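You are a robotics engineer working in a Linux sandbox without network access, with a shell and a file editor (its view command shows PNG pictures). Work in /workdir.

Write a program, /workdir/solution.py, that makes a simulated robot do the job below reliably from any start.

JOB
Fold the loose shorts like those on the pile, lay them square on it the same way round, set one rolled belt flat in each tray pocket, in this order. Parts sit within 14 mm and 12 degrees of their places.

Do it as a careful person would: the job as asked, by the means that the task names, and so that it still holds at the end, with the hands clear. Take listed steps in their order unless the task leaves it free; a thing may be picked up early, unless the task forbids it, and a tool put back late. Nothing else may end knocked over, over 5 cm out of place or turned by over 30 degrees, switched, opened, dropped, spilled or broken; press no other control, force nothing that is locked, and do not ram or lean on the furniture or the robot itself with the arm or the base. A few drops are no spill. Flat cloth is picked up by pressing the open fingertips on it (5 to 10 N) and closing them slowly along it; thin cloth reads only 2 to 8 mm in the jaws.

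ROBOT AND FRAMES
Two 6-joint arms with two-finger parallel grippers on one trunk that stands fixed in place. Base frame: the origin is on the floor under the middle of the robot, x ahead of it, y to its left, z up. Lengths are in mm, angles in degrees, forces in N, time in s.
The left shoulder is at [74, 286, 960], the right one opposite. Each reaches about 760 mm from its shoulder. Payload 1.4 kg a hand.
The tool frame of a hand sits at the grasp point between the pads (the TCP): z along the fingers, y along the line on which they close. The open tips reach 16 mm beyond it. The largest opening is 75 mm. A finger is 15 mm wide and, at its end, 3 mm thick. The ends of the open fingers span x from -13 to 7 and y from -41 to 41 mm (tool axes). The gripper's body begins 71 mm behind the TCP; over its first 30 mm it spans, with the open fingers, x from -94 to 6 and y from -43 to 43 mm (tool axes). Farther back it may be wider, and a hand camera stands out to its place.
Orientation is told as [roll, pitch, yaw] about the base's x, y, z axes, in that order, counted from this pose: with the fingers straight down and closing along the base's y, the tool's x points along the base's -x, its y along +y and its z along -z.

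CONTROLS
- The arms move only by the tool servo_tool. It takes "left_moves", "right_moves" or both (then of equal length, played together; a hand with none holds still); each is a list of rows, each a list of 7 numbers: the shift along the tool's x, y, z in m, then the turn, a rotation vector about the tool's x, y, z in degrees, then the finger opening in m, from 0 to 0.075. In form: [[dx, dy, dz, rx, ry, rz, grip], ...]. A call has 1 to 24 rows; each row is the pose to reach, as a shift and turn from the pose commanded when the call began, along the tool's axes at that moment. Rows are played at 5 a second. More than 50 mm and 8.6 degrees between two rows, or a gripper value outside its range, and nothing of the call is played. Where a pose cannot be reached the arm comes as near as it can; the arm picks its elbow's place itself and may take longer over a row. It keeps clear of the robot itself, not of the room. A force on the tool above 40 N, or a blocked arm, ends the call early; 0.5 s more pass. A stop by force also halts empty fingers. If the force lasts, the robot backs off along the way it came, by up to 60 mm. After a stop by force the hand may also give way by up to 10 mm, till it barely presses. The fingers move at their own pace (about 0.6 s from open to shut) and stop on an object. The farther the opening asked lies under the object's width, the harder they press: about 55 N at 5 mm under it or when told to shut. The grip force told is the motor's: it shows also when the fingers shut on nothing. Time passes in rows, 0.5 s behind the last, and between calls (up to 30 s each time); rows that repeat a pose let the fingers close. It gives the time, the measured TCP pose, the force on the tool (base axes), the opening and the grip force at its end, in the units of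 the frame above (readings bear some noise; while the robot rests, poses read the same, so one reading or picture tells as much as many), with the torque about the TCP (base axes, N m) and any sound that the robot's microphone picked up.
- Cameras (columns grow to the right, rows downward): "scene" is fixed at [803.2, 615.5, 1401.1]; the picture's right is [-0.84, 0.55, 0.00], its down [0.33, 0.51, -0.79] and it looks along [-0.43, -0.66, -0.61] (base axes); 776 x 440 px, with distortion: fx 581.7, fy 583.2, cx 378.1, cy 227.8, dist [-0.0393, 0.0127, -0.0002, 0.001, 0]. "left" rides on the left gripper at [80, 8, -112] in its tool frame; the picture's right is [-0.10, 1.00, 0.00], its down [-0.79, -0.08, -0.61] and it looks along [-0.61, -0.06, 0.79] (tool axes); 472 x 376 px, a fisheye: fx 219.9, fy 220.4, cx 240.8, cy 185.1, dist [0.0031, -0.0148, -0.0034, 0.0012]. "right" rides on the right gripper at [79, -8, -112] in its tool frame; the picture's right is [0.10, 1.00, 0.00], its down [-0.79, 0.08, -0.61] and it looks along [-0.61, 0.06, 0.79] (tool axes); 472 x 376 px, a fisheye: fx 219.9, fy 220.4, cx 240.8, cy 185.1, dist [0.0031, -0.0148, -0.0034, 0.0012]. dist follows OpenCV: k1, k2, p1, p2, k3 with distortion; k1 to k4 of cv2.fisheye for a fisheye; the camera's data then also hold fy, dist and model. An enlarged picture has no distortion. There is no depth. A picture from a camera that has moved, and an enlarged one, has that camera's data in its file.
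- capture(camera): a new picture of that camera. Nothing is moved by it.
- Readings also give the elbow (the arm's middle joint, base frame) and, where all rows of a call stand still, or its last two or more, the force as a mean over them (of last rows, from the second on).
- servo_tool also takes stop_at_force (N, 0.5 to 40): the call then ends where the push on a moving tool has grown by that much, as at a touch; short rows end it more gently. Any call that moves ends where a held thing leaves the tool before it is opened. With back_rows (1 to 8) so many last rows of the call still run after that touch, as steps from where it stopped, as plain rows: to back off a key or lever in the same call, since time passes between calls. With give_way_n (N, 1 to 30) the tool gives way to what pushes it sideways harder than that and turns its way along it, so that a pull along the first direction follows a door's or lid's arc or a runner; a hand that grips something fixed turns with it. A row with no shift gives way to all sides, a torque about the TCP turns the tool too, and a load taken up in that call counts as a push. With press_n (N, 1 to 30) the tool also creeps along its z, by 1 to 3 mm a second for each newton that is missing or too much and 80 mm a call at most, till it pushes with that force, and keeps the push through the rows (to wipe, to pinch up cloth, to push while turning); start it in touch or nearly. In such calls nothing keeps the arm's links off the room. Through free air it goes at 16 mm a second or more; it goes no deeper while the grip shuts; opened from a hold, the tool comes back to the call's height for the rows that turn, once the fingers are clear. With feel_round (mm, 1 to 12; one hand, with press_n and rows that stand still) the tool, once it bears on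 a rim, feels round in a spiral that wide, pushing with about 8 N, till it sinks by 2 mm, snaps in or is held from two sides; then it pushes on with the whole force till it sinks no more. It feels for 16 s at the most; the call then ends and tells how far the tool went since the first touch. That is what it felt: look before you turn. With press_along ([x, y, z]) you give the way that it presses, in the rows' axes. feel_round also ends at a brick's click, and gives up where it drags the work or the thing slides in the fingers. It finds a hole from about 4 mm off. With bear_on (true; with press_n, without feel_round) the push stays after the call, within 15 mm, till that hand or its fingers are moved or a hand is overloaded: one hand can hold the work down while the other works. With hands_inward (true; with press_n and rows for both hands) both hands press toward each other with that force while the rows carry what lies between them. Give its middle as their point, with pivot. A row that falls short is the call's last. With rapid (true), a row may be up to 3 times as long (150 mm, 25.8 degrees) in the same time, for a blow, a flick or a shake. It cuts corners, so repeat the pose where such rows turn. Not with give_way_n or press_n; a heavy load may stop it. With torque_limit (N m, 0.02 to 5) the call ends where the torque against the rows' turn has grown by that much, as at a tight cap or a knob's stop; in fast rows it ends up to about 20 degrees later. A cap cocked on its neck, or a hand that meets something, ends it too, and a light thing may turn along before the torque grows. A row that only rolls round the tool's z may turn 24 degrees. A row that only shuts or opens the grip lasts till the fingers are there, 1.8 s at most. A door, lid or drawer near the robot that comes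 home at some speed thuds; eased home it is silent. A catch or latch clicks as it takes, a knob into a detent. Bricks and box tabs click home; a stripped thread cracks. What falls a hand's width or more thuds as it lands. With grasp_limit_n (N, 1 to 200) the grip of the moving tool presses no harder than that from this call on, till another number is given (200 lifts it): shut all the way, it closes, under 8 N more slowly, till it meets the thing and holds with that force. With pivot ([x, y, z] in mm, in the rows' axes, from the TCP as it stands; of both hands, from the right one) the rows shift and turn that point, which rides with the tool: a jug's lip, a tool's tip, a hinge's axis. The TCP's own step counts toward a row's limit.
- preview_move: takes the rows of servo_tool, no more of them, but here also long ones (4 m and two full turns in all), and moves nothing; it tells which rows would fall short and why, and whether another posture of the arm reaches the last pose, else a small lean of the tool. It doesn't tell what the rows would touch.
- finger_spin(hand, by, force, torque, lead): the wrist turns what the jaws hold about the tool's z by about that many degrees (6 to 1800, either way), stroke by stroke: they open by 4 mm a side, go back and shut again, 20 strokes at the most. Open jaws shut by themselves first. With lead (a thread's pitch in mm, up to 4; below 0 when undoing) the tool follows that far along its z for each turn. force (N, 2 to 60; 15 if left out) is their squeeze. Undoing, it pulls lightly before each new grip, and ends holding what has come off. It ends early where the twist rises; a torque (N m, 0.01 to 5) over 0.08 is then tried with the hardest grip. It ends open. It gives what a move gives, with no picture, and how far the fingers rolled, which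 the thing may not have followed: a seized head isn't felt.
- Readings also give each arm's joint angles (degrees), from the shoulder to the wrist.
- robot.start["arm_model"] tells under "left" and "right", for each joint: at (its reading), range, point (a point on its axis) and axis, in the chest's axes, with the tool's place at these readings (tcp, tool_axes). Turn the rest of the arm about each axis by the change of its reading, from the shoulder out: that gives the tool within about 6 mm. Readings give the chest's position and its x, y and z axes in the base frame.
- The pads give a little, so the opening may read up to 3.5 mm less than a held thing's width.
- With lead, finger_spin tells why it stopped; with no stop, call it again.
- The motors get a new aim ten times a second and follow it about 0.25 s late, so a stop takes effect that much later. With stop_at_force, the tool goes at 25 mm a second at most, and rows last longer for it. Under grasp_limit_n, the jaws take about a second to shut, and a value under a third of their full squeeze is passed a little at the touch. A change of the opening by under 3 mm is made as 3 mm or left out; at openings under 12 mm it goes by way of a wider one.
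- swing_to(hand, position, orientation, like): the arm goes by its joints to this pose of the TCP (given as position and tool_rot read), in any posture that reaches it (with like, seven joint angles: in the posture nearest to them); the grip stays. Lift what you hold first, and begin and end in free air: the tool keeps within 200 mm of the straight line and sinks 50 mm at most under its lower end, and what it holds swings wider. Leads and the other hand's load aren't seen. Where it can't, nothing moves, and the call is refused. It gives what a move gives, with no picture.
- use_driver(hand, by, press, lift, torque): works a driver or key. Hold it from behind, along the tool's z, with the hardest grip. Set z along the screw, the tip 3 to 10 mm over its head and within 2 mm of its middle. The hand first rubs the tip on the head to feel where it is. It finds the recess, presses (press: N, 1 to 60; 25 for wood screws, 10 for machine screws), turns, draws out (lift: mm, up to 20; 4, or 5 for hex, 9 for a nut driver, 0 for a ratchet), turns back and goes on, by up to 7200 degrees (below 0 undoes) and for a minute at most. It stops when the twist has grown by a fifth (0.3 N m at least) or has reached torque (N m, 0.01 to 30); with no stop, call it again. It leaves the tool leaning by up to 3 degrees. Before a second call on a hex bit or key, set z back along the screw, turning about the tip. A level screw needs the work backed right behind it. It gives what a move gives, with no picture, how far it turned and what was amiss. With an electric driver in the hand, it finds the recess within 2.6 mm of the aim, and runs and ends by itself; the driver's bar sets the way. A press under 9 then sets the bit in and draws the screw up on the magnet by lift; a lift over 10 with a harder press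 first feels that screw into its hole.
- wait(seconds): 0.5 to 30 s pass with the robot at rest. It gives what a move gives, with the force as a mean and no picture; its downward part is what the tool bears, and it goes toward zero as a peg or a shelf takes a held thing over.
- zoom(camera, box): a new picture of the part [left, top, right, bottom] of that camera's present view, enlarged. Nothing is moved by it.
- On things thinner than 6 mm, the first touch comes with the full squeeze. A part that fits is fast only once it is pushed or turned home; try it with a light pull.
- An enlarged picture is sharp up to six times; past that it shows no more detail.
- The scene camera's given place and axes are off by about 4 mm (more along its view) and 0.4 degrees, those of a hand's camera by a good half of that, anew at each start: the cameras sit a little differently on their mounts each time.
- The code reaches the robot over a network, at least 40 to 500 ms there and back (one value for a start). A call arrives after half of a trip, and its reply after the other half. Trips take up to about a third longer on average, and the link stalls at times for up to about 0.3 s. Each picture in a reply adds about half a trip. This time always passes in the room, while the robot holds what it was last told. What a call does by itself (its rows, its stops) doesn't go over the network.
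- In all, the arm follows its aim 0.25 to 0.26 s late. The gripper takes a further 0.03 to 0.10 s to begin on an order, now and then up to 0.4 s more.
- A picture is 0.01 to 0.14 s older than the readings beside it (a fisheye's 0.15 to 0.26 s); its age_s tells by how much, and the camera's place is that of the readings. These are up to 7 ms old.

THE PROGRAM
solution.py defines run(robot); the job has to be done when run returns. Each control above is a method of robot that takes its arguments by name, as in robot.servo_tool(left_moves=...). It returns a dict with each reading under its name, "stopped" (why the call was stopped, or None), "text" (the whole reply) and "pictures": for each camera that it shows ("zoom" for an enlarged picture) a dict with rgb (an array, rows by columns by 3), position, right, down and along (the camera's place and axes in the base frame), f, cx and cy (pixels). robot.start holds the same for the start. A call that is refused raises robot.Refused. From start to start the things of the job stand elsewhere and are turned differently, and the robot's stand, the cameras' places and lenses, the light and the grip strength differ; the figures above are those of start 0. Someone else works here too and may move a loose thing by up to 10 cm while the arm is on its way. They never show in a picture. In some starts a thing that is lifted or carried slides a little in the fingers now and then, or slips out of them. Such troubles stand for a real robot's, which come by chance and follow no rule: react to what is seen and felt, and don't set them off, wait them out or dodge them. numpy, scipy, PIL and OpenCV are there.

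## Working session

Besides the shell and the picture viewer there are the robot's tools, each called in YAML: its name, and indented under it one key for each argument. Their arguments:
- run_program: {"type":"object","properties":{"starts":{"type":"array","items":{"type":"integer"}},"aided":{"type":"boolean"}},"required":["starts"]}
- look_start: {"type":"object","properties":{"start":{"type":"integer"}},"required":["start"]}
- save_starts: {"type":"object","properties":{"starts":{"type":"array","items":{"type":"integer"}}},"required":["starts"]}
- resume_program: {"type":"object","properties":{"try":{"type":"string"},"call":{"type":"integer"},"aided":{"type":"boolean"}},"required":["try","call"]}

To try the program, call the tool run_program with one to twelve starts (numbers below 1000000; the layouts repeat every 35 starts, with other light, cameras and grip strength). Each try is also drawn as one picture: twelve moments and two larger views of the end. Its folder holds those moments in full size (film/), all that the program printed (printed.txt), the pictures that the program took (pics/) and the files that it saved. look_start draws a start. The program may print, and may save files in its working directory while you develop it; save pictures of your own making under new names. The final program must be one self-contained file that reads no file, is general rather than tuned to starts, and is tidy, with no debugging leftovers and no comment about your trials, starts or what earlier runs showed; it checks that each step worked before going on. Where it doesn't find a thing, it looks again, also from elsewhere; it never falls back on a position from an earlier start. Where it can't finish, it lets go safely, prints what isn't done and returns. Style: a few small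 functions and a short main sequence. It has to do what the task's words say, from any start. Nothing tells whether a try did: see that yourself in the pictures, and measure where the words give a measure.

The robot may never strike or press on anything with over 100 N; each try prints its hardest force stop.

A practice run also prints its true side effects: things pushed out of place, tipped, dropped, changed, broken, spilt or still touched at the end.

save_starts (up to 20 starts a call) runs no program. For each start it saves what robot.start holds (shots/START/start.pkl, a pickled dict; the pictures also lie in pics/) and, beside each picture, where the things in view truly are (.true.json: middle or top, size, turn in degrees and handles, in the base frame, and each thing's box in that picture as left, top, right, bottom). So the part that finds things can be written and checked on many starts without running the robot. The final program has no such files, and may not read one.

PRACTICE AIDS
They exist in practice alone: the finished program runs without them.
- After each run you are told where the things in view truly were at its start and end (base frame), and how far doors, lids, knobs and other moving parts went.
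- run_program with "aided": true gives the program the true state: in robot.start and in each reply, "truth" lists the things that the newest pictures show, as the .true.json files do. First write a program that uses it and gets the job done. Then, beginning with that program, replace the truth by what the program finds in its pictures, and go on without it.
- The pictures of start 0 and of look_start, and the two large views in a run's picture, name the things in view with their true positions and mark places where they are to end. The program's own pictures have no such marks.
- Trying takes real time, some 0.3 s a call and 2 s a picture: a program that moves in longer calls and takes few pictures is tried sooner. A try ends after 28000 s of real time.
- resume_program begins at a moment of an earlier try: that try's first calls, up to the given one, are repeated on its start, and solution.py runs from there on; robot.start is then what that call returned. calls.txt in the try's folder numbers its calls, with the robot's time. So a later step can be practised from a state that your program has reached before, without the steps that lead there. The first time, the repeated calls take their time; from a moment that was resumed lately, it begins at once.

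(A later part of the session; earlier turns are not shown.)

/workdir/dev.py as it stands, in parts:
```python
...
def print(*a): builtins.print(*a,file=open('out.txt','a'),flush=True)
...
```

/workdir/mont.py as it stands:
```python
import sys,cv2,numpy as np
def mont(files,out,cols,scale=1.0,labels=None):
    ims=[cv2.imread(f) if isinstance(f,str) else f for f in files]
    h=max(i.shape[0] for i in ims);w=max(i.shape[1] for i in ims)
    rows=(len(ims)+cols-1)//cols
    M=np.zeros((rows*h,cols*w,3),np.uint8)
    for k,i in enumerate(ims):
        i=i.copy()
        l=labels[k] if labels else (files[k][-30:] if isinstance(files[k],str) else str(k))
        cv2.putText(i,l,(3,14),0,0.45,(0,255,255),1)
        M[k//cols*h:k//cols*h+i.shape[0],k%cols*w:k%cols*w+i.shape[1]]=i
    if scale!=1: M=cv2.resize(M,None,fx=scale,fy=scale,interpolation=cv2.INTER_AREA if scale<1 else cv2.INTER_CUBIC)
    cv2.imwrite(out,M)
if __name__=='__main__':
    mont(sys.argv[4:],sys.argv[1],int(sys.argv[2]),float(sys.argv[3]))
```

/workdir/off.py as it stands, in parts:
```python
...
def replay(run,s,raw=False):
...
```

```bash
cd /workdir; cat src/c_parts.py
```

```text
# ---------------------------------------------------------------- the table

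CORNERS = np.array([[1, 1, 0], [1, -1, 0], [-1, -1, 0], [-1, 1, 0]])
LAY_AREA = np.array([[30, 215], [-180, 278], [-330, 325], [-480, 325],
                     [-480, -325], [-330, -325], [-180, -278], [30, -215]])
CAMERA = np.array([80, 0, -112])  # in the tool frame
REACHES = (655, 690)  # from an arm's base to a belt: with ease, and at most


class World:
    """What is known of the table and the things on it."""
    belts = tray = home = edge = free = waist = None


def square(middle, heading, half):
    return at(middle) + half * CORNERS @ turn('z', heading).T


def distances(point):
    return np.hypot(BENCH.x - point[0], BENCH.y - point[1])


def cheapest(costs, allowed, z):
    best = np.unravel_index(np.where(allowed, costs, np.inf).argmin(), costs.shape)
    return np.array([BENCH.x[best], BENCH.y[best], z])


def aim(hand, point, distance):
    """A pose with the fingers pointing at the point, from as nearly above as the arm gets."""
    rotations = [tool(hand.bearing(point), tilt) for tilt in range(10, 70, 5)]
    poses = [(point - distance * rotation[:, 2], rotation) for rotation in rotations]
    return next((pose for pose in poses if hand.shortfall(*pose) < 3), None) or aim(
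        hand, at(hand.base + 0.9 * (point - hand.base), point[2]), distance)


def peek(rig, hand, point, distance=170):
    rig.move({hand: aim(hand, point, distance)}, hold=1)
    return rig.look(hand)


def search(rig, point, distances):
    """Views of a point from the right hand, then of the table from the scene camera and from the hand."""
    for distance in distances:
        yield peek(rig, rig.right, point, distance)
    rig.rest(*rig.hands)
    yield rig.look()
    for y in (-500, -300, -100, 100):
        yield peek(rig, rig.right, at((520, y)), 330)


def vote(views, z, test):
    """Where on a level plane most views, the nearer ones counting more, pass a colour test."""
    passed = total = 1e-30
    for view in views:
        *colours, seen = BENCH.sample(view, z)
        weight = seen * (1 if view.hand else 16) / np.hypot(distances(view.eye), view.eye[2] - z) ** 4
        passed, total = passed + weight * test(*colours), total + weight
    return (passed - 1e-30) / total


def is_wood(light, red, yellow):
    return (red + yellow > -0.13) & (red < 0.09) & (abs(yellow) < 0.13) & (light > -0.6)


def is_cloth(light, red, yellow):
    """Clearly bluer than grey, or a paler sheen right beside that."""
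    blue = -red - yellow
    typical = np.median(np.r_[blue[(blue > 0.52) & (light > -1.6)], 0.65])
    sure = opened((cv2.blur(blue, (3, 3)) > 0.75 * typical) & (yellow < -0.15), 2)
    return (cv2.dilate(sure.astype(np.uint8), disc(4)) > 0) & (blue > 0.45 * typical)


def sight_tray(views, near):
    """The tray's middle and heading; of its four like headings, the one nearest to near."""
    trays = [tray for view in views for tray in find_trays(view)]
    if not trays:
        return None
    middle = gather([place for place, _ in trays], 10)[0]
    turns = [heading for place, heading in trays if apart(place, middle) < 15]
    heading = np.degrees(np.angle(np.exp(4j * np.radians(turns)).sum())) / 4
    return middle, near + wrap(heading - near, 90)


def map_table(world, views):
    """Where the table is free, or will be once the belts, the tray and the heap are moved."""
    wood = vote(views, TABLE + 8, is_wood) > 0.6
    rows = wood[:, (BENCH.y[0] > -200) & (BENCH.y[0] < 500)].mean(1)
    world.edge = BENCH.x[np.argmax(rows > 0.5), 0]
    cloth = opened(vote(views, TABLE + 8, is_cloth) > 0.3, 10)
    loose = BENCH.fill(square(*world.tray, 90)) | (BENCH.clearance(~cloth) < 40)
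    for belt in world.belts:
        loose |= distances(belt) < 45
    taken = ~(wood | loose) & (BENCH.x > world.edge + 20)
    taken &= opened(taken, 4) | (BENCH.clearance(~loose) > 30)
    taken = cv2.morphologyEx(taken.astype(np.uint8), cv2.MORPH_CLOSE, np.ones((1, 71), np.uint8))
    world.free = ~closed(taken, 12) & (BENCH.x > world.edge + 20) & (BENCH.y > BENCH.y.min())


def survey(rig, world):
    """Calibrate the arms and cameras on the belts and the tray, and map the table."""
    rig.move({hand: (None, None, 0) for hand in rig.hands})
    rig.rest(*rig.hands)
    views = [rig.look()]
    things = find_belts(views[0]) + [middle for middle, _ in find_trays(views[0])]
    middle = np.median(things, axis=0) if things else at((500, 0))
    for hand in rig.hands[::-1]:
        views += tour(rig, hand, middle)
    for y in (middle[1] - 250, -650):
        place = np.array([400, y, 1080])
        rig.move({rig.right: (place, tool(rig.right.bearing(place), 0))})
        views.append(rig.look(rig.right))
    world.belts = fit_views(rig, views, [(70, 8), (24, 3), (14, 1.5)])
    world.tray = world.home = sight_tray(views, 0)
    if len(world.belts) < 4 or not world.tray:
        raise Trouble('the four belts and the tray were not all found')
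    map_table(world, views)


def filling_place(hand, world):
    """Where the tray can be filled: at home, or a straight push short of it. Gives the push too."""
    middle, heading = world.home
    pushes = sorted(heading + 90 * np.arange(-2, 3), key=lambda push: abs(wrap(push - hand.bearing(middle))))[:2]
    for reach, short, push in product(REACHES, [0, *range(20, 200, 5)], pushes):
        place = middle - short * way(push)
        if (max(map(hand.radius, square(place, heading, 36))) < reach + 12 * (short == 0)
                and (short == 0 or world.free[BENCH.fill(square(place, heading, 80))].all())):
            return place, push
    raise Trouble('the tray stands out of reach')


def tray_spot(hand, world, area):
    """Where the tray can wait beside the area, or None."""
    if not area[BENCH.fill(square(*world.tray, 78))].any():
        return world.tray
    room = cv2.erode((world.free & ~area).astype(np.uint8), np.ones((81, 81), np.uint8)) > 0
    room &= (abs(BENCH.y - world.waist[1] + 300) < 150) & (distances(hand.base) < 715)
    if room.any():
        costs = distances(hand.base) - 5 * np.minimum(BENCH.clearance(room), 16)
        return cheapest(costs, room, TABLE), world.tray[1] - wrap(world.tray[1], 90)


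def belt_spots(hand, world, barred, reach):
    """Where the belts in the barred part of the table can wait outside it, or None."""
    radii, room = distances(hand.base), BENCH.clearance(world.free)
    beside = BENCH.clearance(~barred)
    usable = (room > 50) & (beside > 30) & (radii > 280) & (radii < reach)
    places, spots = list(world.belts), {}
    for i in sorted(range(4), key=lambda i: hand.radius(places[i])):
        if beside[tuple(BENCH.cells(places[i])[::-1])] < 26:
            allowed = usable & np.all([distances(place) > 82 for place in places[:i] + places[i + 1:]], axis=0)
            if not allowed.any():
                return None
            places[i] = spots[i] = cheapest(radii - 0.4 * BENCH.y - 5 * np.minimum(room, 68), allowed, BELT_TOP)
    return spots


def plan_table(hand, world):
    """Choose where the shorts are spread out. Gives the waiting places of the tray and the belts."""
    trays = [world.home, (filling_place(hand, world)[0], world.home[1])]
    for reach in REACHES:
        for y in np.arange(min(0, world.pile[1] - 470), 260, 10):
            world.waist = at((max(680, world.edge + 425), y))
            area = BENCH.fill(LAY_AREA + world.waist[:2])
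            if (area & ~world.free & (BENCH.x > world.edge + 110) & (BENCH.y < y)).sum() > 25:
                continue
            spot = tray_spot(hand, world, area)
            if spot:
                barred = area | np.any([BENCH.fill(square(*tray, 92)) for tray in trays + [spot]], axis=0)
                spots = belt_spots(hand, world, barred, reach)
                if spots is not None:
                    return spot, spots
    raise Trouble('there is no room to spread out the shorts')


# ---------------------------------------------------------------- handling the belts and the tray

def strain(hand, world, pose):
    """Zero for a pose in reach that keeps the hand off the robot's base and its camera off the things."""
    camera, wrist = pose[0] + pose[1] @ CAMERA, pose[0] - 200 * pose[1][:, 2]
    crowded = camera[2] < TABLE + 58 and (any(apart(belt, camera) < 60 for belt in world.belts)
                                          or not world.free[distances(camera) < 35].all())
    return (max(0, hand.shortfall(*pose) - 2) + max(0, 205 - min(wrist[0], camera[0]))
            + max(0, TABLE + (58 if crowded else 20) - camera[2]))


def lower(rig, hand, pose, opening=None):
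    """Come down on a pose from straight above."""
    position, rotation = pose
    ready = rig.move({hand: [(position + 65 * UP, rotation, opening), (position + 24 * UP, None)]}, hold=1)
    if ready:
        rig.settle(hand, within=1.5)
    return ready and rig.move({hand: pose}, rows=3, hold=1)


def rise(rig, hand, height=65, opening=None):
    """Open or shut the fingers, then go straight up."""
    if opening is not None:
        rig.move({hand: (None, None, opening)})
    risen = rig.move({hand: (hand.goal[0] + height * UP, None)}, rows=3)
    hand.trim = np.zeros(3)
    return risen


def sight_belt(rig, world, index):
    """Look for one belt from above its last known place, then from farther off."""
    others = world.belts[:index] + world.belts[index + 1:]
    for view in search(rig, world.belts[index], (170, 320)):
        found = [belt for belt in find_belts(view) if all(apart(belt, other) > 30 for other in others)]
        if found:
            return min(found, key=lambda belt: apart(belt, world.belts[index]))
    raise Trouble('a belt was lost from sight')


def belt_grip(hand, world, top, tilt):
    """(strain, pose) of the easiest grip on a flat belt at that tilt."""
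    grips = []
    for swing in (0, -45, 45, -90, 90):
        heading = hand.bearing(top) + swing
        pose = tips_at(top + 5 * way(heading) - 15 * UP, tool(heading, tilt))
        grips.append((strain(hand, world, pose) + abs(swing) / 45, pose))
        if grips[0][0] == 0 or hand.radius(top) > 400:
            break
    return min(grips, key=lambda grip: grip[0])


def belt_poses(hand, world, start, goal):
    """Poses for taking a belt and setting it down, as like in tilt as can be."""
    tilts = np.arange(0, 56, 5)
    picks, places = ([belt_grip(hand, world, top, tilt) for tilt in tilts] for top in (start, goal))
    costs = [[3 * (pick[0] + place[0]) for place in places] for pick in picks]
    costs += abs(tilts[:, None] - tilts) + 0.1 * abs(tilts - 30)
    i, j = np.unravel_index(costs.argmin(), costs.shape)
    return picks[i][1], places[j][1]


def carry_belt(rig, hand, world, index, goal):
    """One try at setting a belt down with its top at the goal."""
    pick, place = belt_poses(hand, world, world.belts[index], goal)
    held = lower(rig, hand, pick, 75) and rise(rig, hand, opening=0) and 46 < hand.width < 62
    if held:
        held = lower(rig, hand, place) and 46 < hand.width < 62
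        world.belts[index] = goal if held else at(hand.pose()[0], BELT_TOP)
    rise(rig, hand, opening=63 if held else 75)
    if not held:
        rig.rest(hand)


def hand_over(rig, world, index):
    """The left hand brings a belt to free table that the right hand reaches easily."""
    room = BENCH.clearance(world.free & ~BENCH.fill(square(*world.tray, 90)))
    for other in world.belts:
        room = np.minimum(room, distances(other) - 30)
    reaches = np.maximum(distances(rig.left.base), distances(rig.right.base))
    rig.rest(rig.right)
    carry_belt(rig, rig.left, world, index, cheapest(reaches, (room > 70) & (BENCH.x > 400), BELT_TOP))
    rig.rest(rig.left)


def bring_belt(rig, world, index, goal):
    """Find a belt afresh and, unless it is at the goal, try once to carry it there. Tells whether it was."""
    for _ in range(2):
        known, world.belts[index] = world.belts[index], sight_belt(rig, world, index)
        if apart(world.belts[index], known) < 40:
            break
    if goal[2] == BELT_TOP and apart(world.belts[index], goal) < 12:
        return True
    if rig.right.radius(world.belts[index]) > REACHES[1]:
        hand_over(rig, world, index)
    else:
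        carry_belt(rig, rig.right, world, index, goal)
    return False


def check_tray(rig, world):
    """Look for the tray from above its last known place, then from elsewhere. Gives the view."""
    for view in search(rig, world.tray[0], (300, 380)):
        tray = sight_tray([view], world.tray[1])
        if tray:
            world.tray = tray
            return view
    raise Trouble('the tray was lost from sight')


def tray_poses(hand, world, goal):
    """Poses for holding the tray by a wall or a divider, where it stands and at the goal."""
    options = []
    for quarter in range(0, 360, 90):
        if abs(wrap(world.tray[1] + quarter - hand.bearing(world.tray[0]))) < 70:
            for side, tilt in product((0, 73, -73), range(25, 56, 5)):
                poses = [tips_at(at(middle, TABLE + 10) + turn('z', heading + quarter) @ [-38, side, 0],
                                 tool(heading + quarter, tilt)) for middle, heading in (world.tray, goal)]
                options.append((sum(strain(hand, world, pose) for pose in poses) + abs(side) / 40 + tilt / 50, poses))
    return min(options, key=lambda option: option[0])[1]


def move_tray(rig, world, goal):
    """Carry the empty tray till it is seen at the goal."""
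    hand = rig.right
    for _ in range(6):
        check_tray(rig, world)
        if apart(world.tray[0], goal[0]) < 8 and abs(world.tray[1] - goal[1]) < 5:
            return
        pick, place = tray_poses(hand, world, goal)
        held = lower(rig, hand, pick, 34) and rise(rig, hand, opening=0) and hand.width > 0.5
        if held:
            held = lower(rig, hand, place)
            world.tray = at(goal[0] + hand.pose()[0] - place[0]), goal[1]
        rise(rig, hand, opening=30)
        if not held:
            rig.rest(hand)
    raise Trouble('the tray could not be moved')


def push_tray(rig, world, heading):
    """Slide the filled tray along the heading to its home, with the open fingers on its near wall."""
    hand, ends = rig.right, [world.tray[0] - 95 * way(heading), world.home[0] - 80 * way(heading)]
    options = [[tips_at(at(end, TABLE + 6), tool(heading, tilt)) for end in ends] for tilt in range(25, 56, 5)]
    start, end = min(options, key=lambda poses: sum(strain(hand, world, pose) for pose in poses))
    if lower(rig, hand, start, 75) and rig.move({hand: end}, step=10, hold=1):
        rig.settle(hand)
        rig.move({hand: (end[0] - 15 * way(heading), None)}, rows=2)
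        world.tray = world.home
    rise(rig, hand)


def clear_table(rig, world):
    """Set the belts and the tray aside, to make room for the shorts."""
    spot, spots = plan_table(rig.right, world)
    for index, goal in spots.items():
        if not any(bring_belt(rig, world, index, goal) for _ in range(6)):
            raise Trouble('a belt could not be set aside')
    if spot is not world.tray:
        move_tray(rig, world, spot)
    rig.rest(rig.right)


def check_pockets(rig, world):
    """Look at the tray. Gives its empty pockets and the indices of the belts that are in none."""
    found = find_belts(check_tray(rig, world), BELT_TOP + 4)
    pockets = [at(pocket, BELT_TOP + 4) for pocket in square(*world.tray, 36)]
    seated = [pocket for pocket in pockets if any(abs(turn('z', -world.tray[1]) @ (belt - pocket)).max() < 10 for belt in found)]
    gaps = np.reshape([apart(belt, pocket) for belt in world.belts for pocket in seated], (4, -1))
    matches = dict(zip(*linear_sum_assignment(gaps)))
    for index, pocket in matches.items():
        world.belts[index] = seated[pocket]
    return [pocket for pocket in pockets if not any(pocket is other for other in seated)], set(range(4)) - set(matches)


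def fill_tray(rig, world):
    """Bring the tray back and set a belt in each pocket, the far ones first."""
    hand, pushes = rig.right, 0
    place, heading = filling_place(hand, world)
    move_tray(rig, world, (place, world.home[1]))
    for _ in range(14):
        empty, loose = check_pockets(rig, world)
        if empty:
            index = max(loose, key=lambda i: (apart(world.belts[i], world.tray[0]) < 110, hand.radius(world.belts[i])))
            bring_belt(rig, world, index, max(empty, key=hand.radius))
        elif (world.home[0] - world.tray[0]) @ way(heading) > 12 and pushes < 2:
            push_tray(rig, world, heading)
            pushes += 1
        else:
            return rig.rest(hand)
    raise Trouble('not every pocket has its belt')
```

```bash
cd /workdir; cat src/d_cloth.py; cat x3.py; cat dev.py; cat mk.py
```

```text
# ---------------------------------------------------------------- cloth in pictures

SIGHT = np.array([-0.61, 0.0, 0.79])  # where a hand's camera looks, in the tool frame
WAIST = 364  # between the hands when they hold the waist's corners
PILE_TOP = TABLE + 32


def overlook(rig, hand, point, distance):
    """A picture of a point from as nearly straight above as the arm gets."""
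    for tilt in range(0, 75, 5):
        rotation = tool(hand.bearing(point), tilt, 105 * hand.side)
        ray = spin(28 * np.cross(UP, rotation @ SIGHT) / np.hypot(*(rotation @ SIGHT)[:2])) @ rotation @ SIGHT
        pose = point - distance * ray - rotation @ CAMERA, rotation
        if hand.shortfall(*pose) < 3:
            break
    rig.move({hand: (at(hand.goal[0], max(hand.goal[0][2], 930)), None, 0)})
    rig.swing(hand, hand.posture(*pose))
    return rig.look(hand)


def pieces(mask):
    """Outlines of the pieces of cloth in a mask, from right to left."""
    count, labels = cv2.connectedComponents(opened(mask, 20).astype(np.uint8))
    gaps = np.array([BENCH.clearance(labels != i) for i in range(1, count)])
    masks = [mask & (gap == gaps.min(0)) & (gap < 60) for gap in gaps]
    found = [BENCH.points(outline) for own in masks for outline in outlines(own, 5000)]
    return sorted(found, key=lambda outline: outline[:, 1].mean())


def middle_of(outline):
    moments = cv2.moments(outline.astype(np.float32))
    return at(np.array([moments['m10'], moments['m01']]) / moments['m00'])


def corner(outline, heading):
    """The point of an outline that lies farthest along a heading."""
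    return at(outline[(outline @ way(heading)[:2]).argmax()])


def rim(outline, point, heading):
    """Where the line from a point along a heading leaves the outline."""
    along, across = ((outline - point[:2]) @ turn('z', heading)[:2, :2]).T
    return at(point) + along[abs(across) < abs(across).min() + 5].max() * way(heading)


def sight_shorts(rig, world, middle, z=TABLE + 4):
    """The outline of the shorts lying about the middle, seen from both hands."""
    rig.move({hand: (at((340, middle[1] + 190 * hand.side), 1010), tool(0, 5), 0) for hand in rig.hands}, hold=1)
    mask = (vote([rig.look(hand) for hand in rig.hands], z, is_cloth) > 0.5) & ~world.pile_area
    found = [BENCH.points(outline) for outline in outlines(mask, 5000)]
    if not found:
        raise Trouble('the shorts were lost from sight')
    return min(found, key=lambda outline: apart(middle_of(outline), middle))


def find_cloth(rig, world):
    """Find the heap and, to its left, the pile."""
    rig.rest(*rig.hands)
    views = [rig.look()] + [peek(rig, rig.left, at((470, y)), 330) for y in (150, 480, 800)]
    found = pieces(vote(views, TABLE + 20, is_cloth) > 0.6)
    if len(found) < 2:
        raise Trouble('the shorts and the pile were not both found')
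    world.heap, world.pile = middle_of(found[0]), middle_of(found[-1])
    world.pile_area = BENCH.clearance(~BENCH.fill(found[-1])) < 8


def peeping_corner(outline):
    """The tip and heading of a flat corner that peeps out beside a flap on a heap's far side, or None."""
    cells, middle, corners = BENCH.cells(outline), middle_of(outline), []
    for *ends, bottom, depth in cv2.convexityDefects(cells, cv2.convexHull(cells, returnPoints=False))[:, 0]:
        flap, tip = sorted(outline[ends], key=lambda end: end[1])
        if depth * BENCH.cell / 256 > 9 and abs(heading_of(tip - middle[:2])) < 55 and apart(tip, outline[bottom]) < 30:
            corners.append((apart(tip, outline[bottom]), at(tip), heading_of(flap - tip) + 65))
    return min(corners, key=lambda found: found[0])[1:] if corners else None


def find_tab(rig, world):
    """Where to pinch the heap, and along which heading, so as to get a corner of the waist."""
    rig.rest(rig.left)
    for offset in ((100, 20, 0), (130, 50, 0), (120, -10, 0)):
        found = pieces(vote([overlook(rig, rig.left, world.heap + offset, 300)], TABLE + 3, is_cloth) > 0.5)
        outline = min(found, key=lambda outline: apart(middle_of(outline), world.heap), default=None)
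        tab = found and peeping_corner(outline)
        if tab:
            return tab[0] + 10 * way(tab[1] + 170), tab[1]
    raise Trouble('no corner of the waist shows')


# ---------------------------------------------------------------- handling cloth

def holds(hand):
    return 1 < hand.width < 15


def shut(rig, targets, **how):
    """Shut the fingers; cloth that shifts between them may end the first call early."""
    return rig.move(targets, **how) or rig.move(targets, **how)


def pinch(rig, hand, point, rotation, opening):
    """Press the open fingertips on flat cloth and shut them slowly. Tells whether they hold it."""
    position, _ = tips_at(at(point, TABLE + 1), rotation)
    rig.move({hand: (position + 150 * UP, rotation, opening)}, load=0)
    if lower(rig, hand, (position, rotation)) and rig.move({hand: (position - 4 * UP, None)}, rows=7, push=7):
        shut(rig, {hand: (None, None, 0)}, rows=7, hold=2, push=7)
    rig.move({hand: (position + 15 * UP, None)}, rows=4)
    hand.trim = np.zeros(3)
    return holds(hand)


def flip(rig, hand, goal, rotation, height):
    """Carry the pinched cloth over in an arc and let it go. Tells whether it was held to the end."""
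    start = hand.goal[0] + TIP * hand.goal[1][:, 2], hand.goal[1]
    path = []
    for angle in np.linspace(0, np.pi, 9)[1:]:
        point, turned = between(start, (at(goal, TABLE + 14), rotation), (1 - np.cos(angle)) / 2)
        path.append(tips_at(point + height * np.sin(angle) * UP, turned))
    held = rig.move({hand: path[:4]}, step=30, load=1) and rig.move({hand: path[4:]}, step=30, hold=1, load=0)
    rig.settle(hand, within=4)
    held = held and holds(hand)
    rig.move({hand: (None, None, 25)}, hold=1, load=0)
    rig.move({hand: [(hand.goal[0] + [0, -20, 80], None), (hand.goal[0] + [-60, 0, 180], None)]})
    hand.trim = np.zeros(3)
    return held


def lean_on(heading, side, bank, tilt):
    """Jaws that close across the heading, banked toward its left (side 1) or right and tilted along it."""
    return turn('z', heading) @ turn('x', side * bank) @ tool(0, tilt)


def scoop(rig, edges, opening, depth):
    """Slide each hand's lower finger under an edge, given as (point, rotation), and grip all layers."""
    def poses(inside, height, width):
        targets = {}
        for hand, (point, rotation) in edges.items():
            down = -np.sign(rotation[2, 1]) * rotation[:, 1]
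            inward = -at(down, 0) / np.hypot(*down[:2])
            tip = TIP * rotation[:, 2] + (width / 2 + 2) * down - 4 * abs(rotation[2, 0]) * UP
            targets[hand] = at(point, TABLE + height) + inside * inward - tip, rotation, width
        return targets

    ready = rig.move(poses(-22, 90, opening), load=0) and rig.move(poses(-22, 25, opening), hold=1)
    if ready:
        rig.settle(*edges)
    if (ready and rig.move(poses(-22, 0, opening), rows=5, hold=1, push=2)
            and rig.move(poses(depth, 0, opening), rows=8, hold=1, push=2)):
        shut(rig, poses(depth, 2, 0), rows=4, hold=2, push=1)
    rig.move(poses(depth - 10, 20, 0), rows=3)
    for hand in edges:
        hand.trim = np.zeros(3)
    return all(2.4 < hand.width < 20 for hand in edges)


# ---------------------------------------------------------------- spreading and folding

def hang_up(rig, world):
    """The left hand lifts the shorts by a corner of the waist."""
    left = rig.left
    tip, heading = find_tab(rig, world)
    if not pinch(rig, left, tip, tool(heading, left.tilt_for(tip, 32)), 36):
        raise Trouble('no tab')
    rig.move({left: (at(tip, 850), tool(heading, 40))}, step=25, load=1)
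    rig.move({left: [((520, 0.3 * tip[1] + 75, 1100), tool(-35, 70)), ((470, 60, 1420), tool(-62, 105))]}, load=3.5)
    rig.move({rig.right: [((330, -380, 1080), tool(10, 45), 75), ((330, -260, 1130), tool(60, 70))]}, load=0)
    if not holds(left):
        raise Trouble('slipped')


def catch_corner(rig, world):
    """The right hand takes the other corner of the waist, which sticks out from the hanging shorts."""
    right, rotation = rig.right, tool(36, 65)
    tip = find_loose_corner(rig, world) + rotation @ [-17, -10, 0]
    rig.move({right: (tip - 70 * rotation[:, 2], rotation, 75)}, step=30, hold=1)
    rig.settle(right, within=3)
    rig.move({right: (tip + 4 * rotation[:, 2], rotation)}, step=20, hold=1)
    shut(rig, {right: (None, None, 0)}, rows=4, hold=2)
    right.trim = np.zeros(3)
    if not holds(right):
        raise Trouble('no corner')


def lay_out(rig, world):
    """Both hands draw the hanging shorts forward over the table's edge and let go."""
    far, y = world.waist[:2]

    def poses(hand, stations):
        path = []
        for x, share, z, tilt in stations:
            point = np.array([x, share * y + hand.side * WAIST / 2, z])
            tilt = max(tilt, hand.tilt_for(point) - 3)
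            heading = hand.bearing(point) if x > 600 else -15 * hand.side + 25 * share * y / 180
            path.append((point, tool(heading, tilt, 0 if hand is rig.left else -75 - np.interp(z * tilt / 762, [35, 60], [0, 15]) * (x > 600))))
        return path

    back = [(300, 0.7, 1260, 75), (200, 1, 1235, 70)]
    forth = [(far - 260, 1, 990, 35), (far - 30, 1, 790, 35), (far, 1, 762, 35)]
    rig.move({rig.left: [((420, 130, 1380), tool(-35, 95))] + poses(rig.left, back),
              rig.right: [((380, -90, 1200), tool(30, 70, -45))] + poses(rig.right, back)}, step=30, load=1.8)
    rig.move({hand: poses(hand, forth) for hand in rig.hands}, step=35, hold=1, load=0)
    held = all(map(holds, rig.hands))
    rig.move({hand: (None, None, 25) for hand in rig.hands}, hold=1)
    rig.move({hand: (hand.goal[0] + [5, -4 * hand.side, 90], None) for hand in rig.hands})
    return held


def carry_hem(rig, world):
    """Lay the left leg on the right one."""
    world.flat = outline = sight_shorts(rig, world, world.waist - [230, 0, 0])
    left, right = corner(outline, 39), corner(outline, -39)
    world.waist, world.heading = (left + right) / 2, heading_of(left - right) - 90
    across = way(world.heading + 90)
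    station = world.waist - min(410, world.waist[0] - world.edge - 28) * way(world.heading)
    start = rim(outline, station, world.heading + 90) - 14 * across
    goal = rim(outline, station, world.heading - 90) + 6 * across
    if rig.right.radius(start) < 680:
        hand, turns = rig.right, (tool(72, rig.right.tilt_for(start, 33)), tool(72, 25))
    else:
        hand, turns = rig.left, (tool(-60, 25), tool(-65, rig.left.tilt_for(goal)))
    rig.rest(rig.left if hand is rig.right else rig.right)
    if not (pinch(rig, hand, start, turns[0], 36) and flip(rig, hand, goal, turns[1], 170)):
        raise Trouble('hem')


def carry_waist(rig, world):
    """Lay the left corner of the waist on the right one."""
    outline = sight_shorts(rig, world, world.waist - [230, 100, 0], TABLE + 8)
    start = corner(outline, world.heading + 90) + 25 * way(world.heading - 70)
    goal = corner(world.flat, -39) + 9 * way(world.heading + 150)
    hand = rig.right
    rig.rest(rig.left)
    turns = [tool(hand.bearing(point) + 4, hand.tilt_for(point, 25)) for point in (start, goal)]
    if not (pinch(rig, hand, start, turns[0], 40) and flip(rig, hand, goal, turns[1], 110)):
        raise Trouble('waist')


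def smooth(rig, world):
    """Stroke the upper half's seam outward, so that it uncurls and lies on the lower one."""
    hand, outward = rig.right, way(world.heading - 90)
    for distance in (230, 120, 350):
        seam = rim(world.flat, world.waist - distance * way(world.heading), world.heading - 90)
        rotation = lean_on(world.heading, -1, 20, hand.tilt_for(seam - 75 * outward, 5))
        start, end = (tips_at(at(seam + s * outward, TABLE + 15), rotation) for s in (-75, 45))
        if lower(rig, hand, start, 0):
            rig.move({hand: end}, step=20, hold=1)
        rise(rig, hand)


def fold_across(rig, world):
    """Both hands lift the strip by its middle and lay it down again, the waist on top."""
    outline = sight_shorts(rig, world, world.waist - [230, 130, 0], TABLE + 6)
    top, crotch = (rim(outline, world.waist - s * way(world.heading), world.heading + 90) for s in (40, 230))
    heading = heading_of(top - crotch)
    station = rim(outline, top + 20 * way(heading - 90), heading) - 237 * way(heading)
    edges = {hand: (rim(outline, station, heading + 90 * hand.side), lean_on(heading, -hand.side, 45, 0))
             for hand in rig.hands}
    if not scoop(rig, edges, 52, 13):
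        raise Trouble('scoop')
    world.heading, end = -8, at((372, world.waist[1] + 70), 0)

    def poses(hand, stations):
        return [(end + s * way(world.heading) + half * way(world.heading + 90 * hand.side) + z * UP,
                 lean_on(world.heading + hand.side * yaw, -hand.side, bank, tilt))
                for s, half, z, bank, yaw, tilt in stations]

    up = [(100, 122, 900, 65, 15, 0), (230, 122, 1020, 75, 30, 0), (290, 122, 1020, 80, 35, 0)]
    down = [(280, 122, 990, 80, 35, 0), (230, 122, 950, 75, 25, 0), (75, 122, 800, 60, 5, 15),
            (35, 122, 775, 55, 0, 20), (0, 122, 770, 55, 0, 20)]
    away = [(-5, 175, 795, 55, 0, 20), (-5, 195, 850, 55, 0, 20), (-5, 195, 930, 30, 0, 10)]
    rig.move({hand: poses(hand, up) for hand in rig.hands}, step=30, hold=3, load=1.8)
    rig.move({hand: poses(hand, down) for hand in rig.hands}, step=25, hold=1, load=0)
    rig.move({hand: (None, None, 20) for hand in rig.hands}, hold=1)
    rig.move({hand: poses(hand, away) for hand in rig.hands})
    world.packet = end + 100 * way(world.heading)
for n in 'pinch flip scoop corner rim find_tab'.split(): traced(n)
def cloth_truth(*vs):
    for v in vs:
        for t in v.truth or []:
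            if 'own_corners' in t: return np.array(t['own_corners'])
def find_loose_corner(rig,world):
    h=rig.right;V=[]
    for p,hd in (((330,-230,1130),60),((530,-215,1130),85),((400,-250,1130),70)):
        rig.move({h:(p,tool(hd,70))},hold=1);V.append(rig.look(h));print('B',cloth_truth(V[-1])[2:].tolist())
    B=cloth_truth(*V[::-1])[2];R=tool(36,65)
    rig.move({h:(B+R@[-17,-10,-130],R)},hold=1);rig.look(h)
    return B
def finish(rig,world):
    sight_shorts(rig,world,world.packet,TABLE+10);rig.rest(rig.right)
    overlook(rig,rig.left,at(world.packet),330)
    overlook(rig,rig.left,at(world.pile,PILE_TOP),330);peek(rig,rig.left,at(world.pile,PILE_TOP),300);rig.rest(rig.left)
def run(robot): steps(robot,survey,find_cloth,clear_table,hang_up,catch_corner,lay_out,carry_hem,carry_waist,smooth,fold_across,finish)


# ======== development wrapper
import pickle,time,traceback
np.set_printoptions(precision=1,suppress=True,linewidth=200)
import builtins
def print(*a): builtins.print(*a,file=open('out.txt','a'),flush=True)
LOG=[];STATES=[];NOW={'t':0};T0=time.time()
_call,_look=Rig.call,Rig.look
def call(s,control,**a):
    r=_call(s,control,**a);NOW['t']=r.get('time_s',NOW['t']);NOW['r']=r
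    ex=[l[:170] for l in r['text'].split('\n') if l and not l.startswith(('left_','right_','chest','time_s','left joints','right joints','truth','stops so far','hardest','stopped in'))] if control in('servo_tool','swing_to') else []
    if ex or r.get('stopped'): print('   !!',NOW['t'],control,r.get('stopped'),ex)
    return r
def look(s,hand=None,box=None):
    v=_look(s,hand,box);r=NOW['r'];pic=dict(r['pictures']['zoom' if box else v.name])
    import sys;f=sys._getframe(1);tag=f.f_code.co_name+'<'+f.f_back.f_code.co_name
    e=dict(pic=pic,cam=v.name,q=v.q,opening=v.opening,truth=r.get('truth'),t=NOW['t'],tag=tag,cal=(s.left.errors,s.right.errors,s.mounts,s.wood),pose={h.name:h.pose() for h in s.hands})
    pic['rgb']=cv2.imencode('.png',pic['rgb'])[1]
    LOG.append(e);open('log.pkl','ab').write(pickle.dumps(e));v.truth=r.get('truth');v.index=len(LOG)-1
    return v
Rig.call,Rig.look=call,look
def say(rig,tag,*hs):
    for h in hs or rig.hands:
        p,R=h.pose();print(f"{tag} t={NOW['t']} {h.name[0]} p={p} e={p-h.goal[0]} re={twist(R@h.goal[1].T)} w={h.width} q={h.q.astype(int)}")
def mark(rig,world,name):
    st=dict(hands=[h.__dict__ for h in rig.hands],mounts=rig.mounts,wood=rig.wood,scores=rig.scores,world=world.__dict__)
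    STATES.append((name,NOW['t'],pickle.dumps(st)));pickle.dump(STATES,open('states.pkl','wb'));print('==',name,'t',NOW['t'],'real',int(time.time()-T0))
def restore(robot):
    import zlib,base64
    st=pickle.loads(zlib.decompress(base64.b64decode(STATE)));rig=Rig.__new__(Rig);rig.robot=robot;rig.mounts=st['mounts'];rig.wood=st['wood'];rig.scores=st['scores']
    rig.left,rig.right=rig.hands=tuple(Hand.__new__(Hand) for _ in 'lr')
    for h,d in zip(rig.hands,st['hands']): h.__dict__=d
    world=World();world.__dict__.update(st['world']);return rig,world
def steps(robot,*fs):
    rig,world=restore(robot) if STATE else (Rig(robot),World())
    names=[f.__name__ for f in fs]
    try:
        for f in fs[names.index(FROM) if FROM in names else 0:]:
            mark(rig,world,f.__name__);f(rig,world)
        mark(rig,world,'end')
    except Exception: print(traceback.format_exc()[-1500:]);builtins.print(traceback.format_exc()[-150:])
    rig.look()
def traced(name,after=None):
    f=globals()[name]
    def g(*a,**k):
        r=f(*a,**k)
        short=lambda x: x.name if isinstance(x,Hand) else '' if isinstance(x,(Rig,World,View)) else 'R' if getattr(x,'shape',0)==(3,3) else '..' if getattr(x,'size',0)>24 else '('+' '.join(map(short,x))+')' if isinstance(x,(tuple,list)) else '{'+' '.join(short(k)+':'+short(v) for k,v in x.items())+'}' if isinstance(x,dict) else f'{x:.1f}' if isinstance(x,float) else str(x)
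        print(f"{NOW['t']:.0f} {name}",short(a),'->',short(r))
        if after: after(*a)
        return r
    globals()[name]=g
#!/usr/bin/env python3
# mk.py exp.py [run stage]
import sys,glob,pickle,zlib,base64
st=fr=None
if len(sys.argv)>2:
    R=glob.glob(f'runs/{sys.argv[2]}*')[0];calls=[l.split() for l in open(R+'/calls.txt')];fr=sys.argv[3]
    S=[s for s in pickle.load(open(R+'/states.pkl','rb')) if s[0]==fr][-1];st=base64.b64encode(zlib.compress(S[2])).decode()
    print(R,'call',max([int(l[0]) for l in calls if float(l[1])<=S[1]+0.05]),'t',S[1])
    if len(sys.argv)>4: fr=sys.argv[4]
src='\n\n'.join(open(f).read() for f in sorted(glob.glob('src/[a-z]_*.py')))
open('solution.py','w').write(src if sys.argv[1]=='final' else src+open('dev.py').read()+f'STATE={st!r}\nFROM={fr!r}\n'+open(sys.argv[1]).read())
```

```bash
cd /workdir; cat off.py; cat t20.py; cat tv.py; ls runs | tail -12; cat runs/061_start14/out.txt | cut -c1-220 | head -80
```

```text
# offline helpers
import glob,pickle,json,sys,numpy as np,cv2
from mont import mont
np.set_printoptions(precision=2,suppress=True,linewidth=200)
exec(''.join(open(f).read()+'\n\n' for f in sorted(glob.glob('/workdir/src/[a-y]_*.py'))))
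class Fake:
    class Refused(Exception): pass
    def __init__(s,start): s.start=start
def start(s):
    d=pickle.load(open(f'/workdir/shots/{s}/start.pkl','rb'));rig=Rig(Fake(d));V={}
    for h in (rig.left,rig.right,None):
        n=h.name if h else 'scene';V[n]=View(rig,h,d['pictures'][n]);rig.wood[n]=V[n].wood_colour()
    return rig,V
def entries(R):
    L=[];f=open(R+'/log.pkl','rb')
    while True:
        try: L.append(pickle.load(f))
        except Exception: return L
def replay(run,s,raw=False):
    R=glob.glob(f'/workdir/runs/{run}*_start{s}')[0];L=entries(R)
    d=pickle.load(open(f'/workdir/shots/{s%35}/start.pkl','rb'));rig=Rig(Fake(d));V=[]
    try:
        st=pickle.loads(pickle.load(open(R+'/states.pkl','rb'))[0][2])
        for h,dd in zip(rig.hands,st['hands']): h.__dict__.update(dd)
    except Exception as e: print(e)
    for e in L:
        h={'left':rig.left,'right':rig.right,'scene':None}[e['cam']];e['pic']['rgb']=cv2.imdecode(e['pic']['rgb'],1)
        if not raw: rig.left.errors,rig.right.errors,rig.mounts,_=e['cal']
        rig.wood=e['cal'][3]
        if h: h.q,h.width=e['q'],e['opening']
        v=View(rig,h,e['pic']);v.truth=e['truth'];v.e=e;V.append(v)
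    return rig,V
def truths(V,name): return np.array(list({tuple(t['centre']) for v in V for t in v.truth or [] if t['name']==name}))
from off import *
ims=[]
for s in (5,0,14,30,2,18):
    rig,V=replay('061',s);H=[v for v in V if 'find_tab' in v.e['tag']];B=[v for v in V if 'loose' in v.e['tag']]
    v=H[-1];im=v.rgb[...,::-1].copy();m=vote([v],743,is_cloth)>.5
    for O in pieces(m): cv2.polylines(im,[v.pixels(np.c_[O,0*O[:,0]+743]).astype(np.int32)],1,(0,255,0))
    ims.append(im);print(s,len(H),v.eye,v.q)
    for v in B:
        im=(255*(v.rgb[...,::-1]/255.)**.7).astype(np.uint8).copy()
        for t in v.truth:
            for k,q in enumerate(t.get('own_corners',[])): cv2.circle(im,tuple(map(int,v.pixels(q))),2,[(0,0,255),(0,255,0),(0,255,255),(255,0,255)][k],-1)
        ims.append(im)
mont(ims,'v/a.png',5,.72)
# tv.py run starts tagfilter : ortho mosaics of the logged pairs
from off import *
run=sys.argv[1];S=list(map(int,sys.argv[2].split(',')));tags=sys.argv[3].split(',');box=eval(sys.argv[4]) if len(sys.argv)>4 else (160,800,-400,520);cell=float(sys.argv[5]) if len(sys.argv)>5 else 2.4
def ortho(vs,box,cell,z=745):
    G=Grid(box[:2],box[2:],cell);acc=np.zeros((*G.x.shape,3));W=np.full(G.x.shape,1e-30)
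    for v in vs:
        px=v.pixels(np.dstack([G.x,G.y,0*G.x+z])).astype(np.float32)
        im=cv2.remap(v.rgb[...,::-1].copy(),px,None,cv2.INTER_CUBIC)/np.exp(v.rig.wood[v.name][::-1])*[150,180,205]
        w=v.clear(px)*(500/np.hypot(np.hypot(G.x-v.eye[0],G.y-v.eye[1]),v.eye[2]-z))**16;acc+=im*w[...,None];W+=w
    im=np.clip(255*(np.maximum(acc/W[...,None],0)/255)**.8,0,255).astype(np.uint8)
    for v in vs[-1:]:
        for t in v.truth or []:
            for k,q in enumerate(t.get('own_corners',[])): cv2.circle(im,tuple(map(int,G.cells(np.array(q)))),2,[(0,0,255),(0,255,0),(0,255,255),(255,0,255)][k],-1)
    return im[::-1,::-1].copy()
ims=[];lab=[]
for s in S:
    rig,V=replay(run,s)
    for tag in tags:
        W=[v for v in V if tag in v.e['tag']][-2:]
        ims.append(ortho(W,box,cell));lab.append(f'{s} {tag}')
mont(ims,'v/a.png',len(tags) if len(tags)>1 else 3,1,lab)
060_start0
060_start14
060_start18
060_start2
060_start30
060_start5
061_start0
061_start14
061_start18
061_start2
061_start30
061_start5
== survey t 0 real 0
== find_cloth t 85.9 real 103
== clear_table t 116.5 real 129
== hang_up t 250.2 real 255
256 find_tab ( ) -> ([548.  531.9 740. ] 10.5)
273 pinch ( left [548.  531.9 740. ] R 36) -> True
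== catch_corner t 282.2 real 370
B [[456.0, -14.0, 1344.0], [541.0, -27.0, 1195.0]]
B [[457.0, -15.0, 1344.0], [544.0, -22.0, 1194.0]]
B [[456.0, -15.0, 1344.0], [543.0, -25.0, 1195.0]]
== lay_out t 306.3 real 451
   !! 309.8 servo_tool stopped in row 13 (right hand): the held thing left the tool; the commanded pose is now the measured one []
== carry_hem t 317.6 real 507
324 corner (.. 39) -> [754. 428. 740.]
324 corner (.. -39) -> [754. 412. 740.]
324 rim (.. [344. 420. 740.] 90.0) -> [344. 408. 740.]
324 rim (.. [344. 420. 740.] -90.0) -> [344. 182. 740.]
341 pinch ( left [344. 394. 740.] R 36) -> True
350 flip ( left [344. 188. 740.] R 170) -> True
== carry_waist t 350.3 real 606
357 corner (.. 90.0) -> [738. 412. 740.]
357 corner (.. -39) -> [754. 412. 740.]
   !! 372.0 servo_tool stopped in row 7 (right hand): the arm was blocked (hand on something outside); the commanded pose is now the measured one []
374 pinch ( right [746.6 388.5 740. ] R 40) -> False
Traceback (most recent call last):
  File "solution.py", line 1273, in steps
    mark(rig,world,f.__name__);f(rig,world)
                               ~^^^^^^^^^^^
  File "solution.py", line 1193, in carry_waist
    raise Trouble('waist')
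<run_path>.Trouble: waist
```

```bash
cd /workdir; cat e40.py; grep -n "def trail" -A45 lib1.py
```

```text
def run(robot):
    b=Bot(robot)
    u=-8;K=np.array([359,175,0.]);G=K-dirv(u+90)*35+UP*739
    R=scoop(b,dict(left=(G,u-12,30,5)),w=75,depth=15,before=12,force=2)['left']
    b.snap('left');b.look([470,50,740],400)
    U=-3;Kt=np.array([532,429,0])-139*dirv(U)+158*dirv(U+90);P0=b.pose('left')[0];P1=Kt+Rz(U-u)@(P0-K)
    p,phi=plan_tow(P0,u+136,P1,U+136);print(p[::4],phi[::4])
    s=np.r_[0,np.cumsum(np.hypot(*np.diff(p,axis=0).T))]
    z=np.interp(s,[0,80,s[-1]-80,s[-1]],[P0[2],815,815,800])
    W=[([*p[i],z[i]],leaned('left',p[i],Rz(phi[i]-phi[0])@R)) for i in range(2,41,2)]
    for k in range(0,20,5):
        b.go(left=W[k:k+5],step=22,load=0.7,hold=1,tag='tow');print(phi[2*k+10]-136);b.look([*(W[k+4][0][:2]+np.array([100,-130])),760],450)
    b.settle('left',tag='end')
    b.go(left=(np.array(W[-1][0])-UP*8,None),load=0);b.go(left=(None,None,45),n=2,hold=1)
    R=W[-1][1];q=np.array(W[-1][0])-50*R[:,2]-20*dirv(U)
    b.go(left=[(q,None),(q+UP*80,None),([250,650,1000],ori(40,15))])
    b.look([520,420,760],400)
    for t in b.log[-1]['truth']:
        if 'folded' in t['name'] or 'own_corners' in t: print(t)
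249:def trail(path,phi,L):
250-    out=[phi]
251-    for d in np.diff(path,axis=0):
252-        phi+=np.hypot(*d)*np.sin(np.arctan2(d[1],d[0])-phi)/L;out.append(phi)
253-    return np.array(out)
254-def plan_tow(P0,phi0,P1,phi1,L=230,rmax=700):
255-    t=np.linspace(0,1,41)[:,None];P0=np.array(P0[:2],float);P1=np.array(P1[:2],float)
256-    def curve(x): return (1-t)**3*P0+3*t*(1-t)**2*x[:2]+3*t*t*(1-t)*x[2:]+t**3*P1
257-    def res(x):
258-        p=curve(x);phi=trail(p,np.radians(phi0),L);d=np.diff(p,axis=0)
259-        off=np.degrees((np.arctan2(d[:,1],d[:,0])-phi[:-1]+np.pi)%(2*np.pi)-np.pi)
260-        return np.r_[3*(np.degrees(phi[-1])-phi1),0.02*off,0.5*np.maximum(abs(off)-60,0),np.maximum(np.hypot(*(p-BASE['left']).T)-rmax,0),0.05*np.hypot(*d.T)]
261-    x=least_squares(res,np.r_[P0+(P1-P0)/3+[80,0],P1-200*dirv(phi1)[:2]]).x
262-    p=curve(x);return p,np.degrees(trail(p,np.radians(phi0),L))
263-def leaned(h,p,R,extra=0):
264-    "R leaned outward as far as the reach needs"
265-    out=dirv(azim(h,p));have=np.degrees(np.arctan2(R[:,2]@out,-R[2,2]));need=lean(h,p,-90)+extra
266-    return Rot.from_rotvec(np.cross(out,UP)*max(0,need-have),degrees=True).as_matrix()@R
```

```bash
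cd /workdir; cat runs/061_start14/calls.txt | awk '$2>240 && $2<275' | cut -c1-250; cat > t21.py <<'E'
from off import *
for run in ('060','061'):
  for s in (14,30,5):
    rig,V=replay(run,s);H=[v for v in V if 'find_tab' in v.e['tag']]
    v=H[-1];print(run,s,v.e['t'],v.q,v.e['pic'].get('age_s'),v.eye,[ (t['name'],t.get('own_corners')) for t in v.truth if 'own_corners' in t], rig.left.errors)
E
python3 t21.py
```

```text
179 240.3 s servo_tool
180 241.9 s servo_tool
181 243.0 s servo_tool
182 244.3 s servo_tool
183 246.2 s servo_tool
184 247.4 s wait
185 247.6 s capture
186 248.7 s servo_tool
187 250.2 s swing_to
188 251.1 s servo_tool
189 252.3 s swing_to
190 253.3 s servo_tool
191 254.8 s swing_to
192 256.1 s wait
193 256.3 s capture
194 259.9 s servo_tool
195 261.5 s servo_tool
196 262.6 s servo_tool
197 263.7 s servo_tool
198 265.2 s servo_tool
199 267.3 s servo_tool
200 271.3 s servo_tool
201 272.8 s servo_tool
202 274.3 s servo_tool
060 14 277.3 None 0.11 [ 565.65 -518.89 1349.4 ] [('blue work shorts', [[444.0, 482.0, 741.0], [493.0, 378.0, 741.0], [598.0, 406.0, 747.0], [576.0, 529.0, 742.0]])] [  0.65   0.08   0.04  -3.19   2.3    0.5    0.     0.03  -0.     0.05   0.08   0.19 -14.87  -1.45   3.39]
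060 30 261.3 None 0.03 [ 679.57  583.46 1684.49] [('blue work shorts', [[429.0, 537.0, 741.0], [444.0, 423.0, 741.0], [552.0, 416.0, 747.0], [570.0, 541.0, 742.0]])] [  1.06   0.51  -1.19  -3.03   3.33  -1.78   0.     0.03  -0.     0.12   0.26   0.11 -18.84  -4.85  -1.65]
060 5 221.7 None 0.091 [ 760.6  -566.97 1652.61] [('blue work shorts', [[443.0, 60.0, 741.0], [441.0, -54.0, 741.0], [548.0, -76.0, 747.0], [583.0, 44.0, 742.0]])] [-0.46  0.22  0.61  1.45 -0.75  0.48  0.    0.04  0.04  0.05  0.11  0.16  9.5  -0.4   0.69]
061 14 256.1 [-12.5  64.2  25.7  73.   90.3 -97.6] 0.206 [ 573.86  534.49 1027.1 ] [('blue work shorts', [[444.0, 482.0, 741.0], [493.0, 378.0, 741.0], [598.0, 406.0, 747.0], [576.0, 529.0, 742.0]])] [  0.6    0.12  -0.05  -3.17   2.29   0.42   0.     0.03   0.     0.05  -0.     0.28 -15.39  -1.52   3.25]
061 30 261.3 [-17.3  63.2  26.5  73.4  89.3 -95.6] 0.229 [ 550.71  572.34 1033.5 ] [('blue work shorts', [[429.0, 537.0, 741.0], [444.0, 423.0, 741.0], [552.0, 416.0, 747.0], [570.0, 541.0, 742.0]])] [  1.09   0.5   -1.07  -3.19   3.38  -1.79   0.     0.04  -0.     0.11   0.23   0.07 -19.12  -4.86  -0.95]
061 5 222.4 [ 34.6  61.1  26.6  73.1  92.9 -97.4] 0.199 [ 598.1    92.45 1039.78] [('blue work shorts', [[443.0, 60.0, 741.0], [441.0, -54.0, 741.0], [548.0, -76.0, 747.0], [583.0, 44.0, 742.0]])] [-0.41  0.26  0.45  1.58 -0.75  0.52  0.    0.04  0.04  0.06  0.15  0.11  9.33 -0.24  0.04]
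```

```bash
cd /workdir; python3 t20.py >/dev/null; ls runs/061_start5 runs/061_start5/film
```

```text
runs/061_start5:
calls.txt
film
film.png
log.pkl
out.txt
pics
printed.txt
solution.py
states.pkl

runs/061_start5/film:
00_0s.png
01_19s.png
02_39s.png
03_61s.png
04_82s.png
05_117s.png
06_157s.png
07_195s.png
08_244s.png
09_302s.png
10_374s.png
11_423s.png
```

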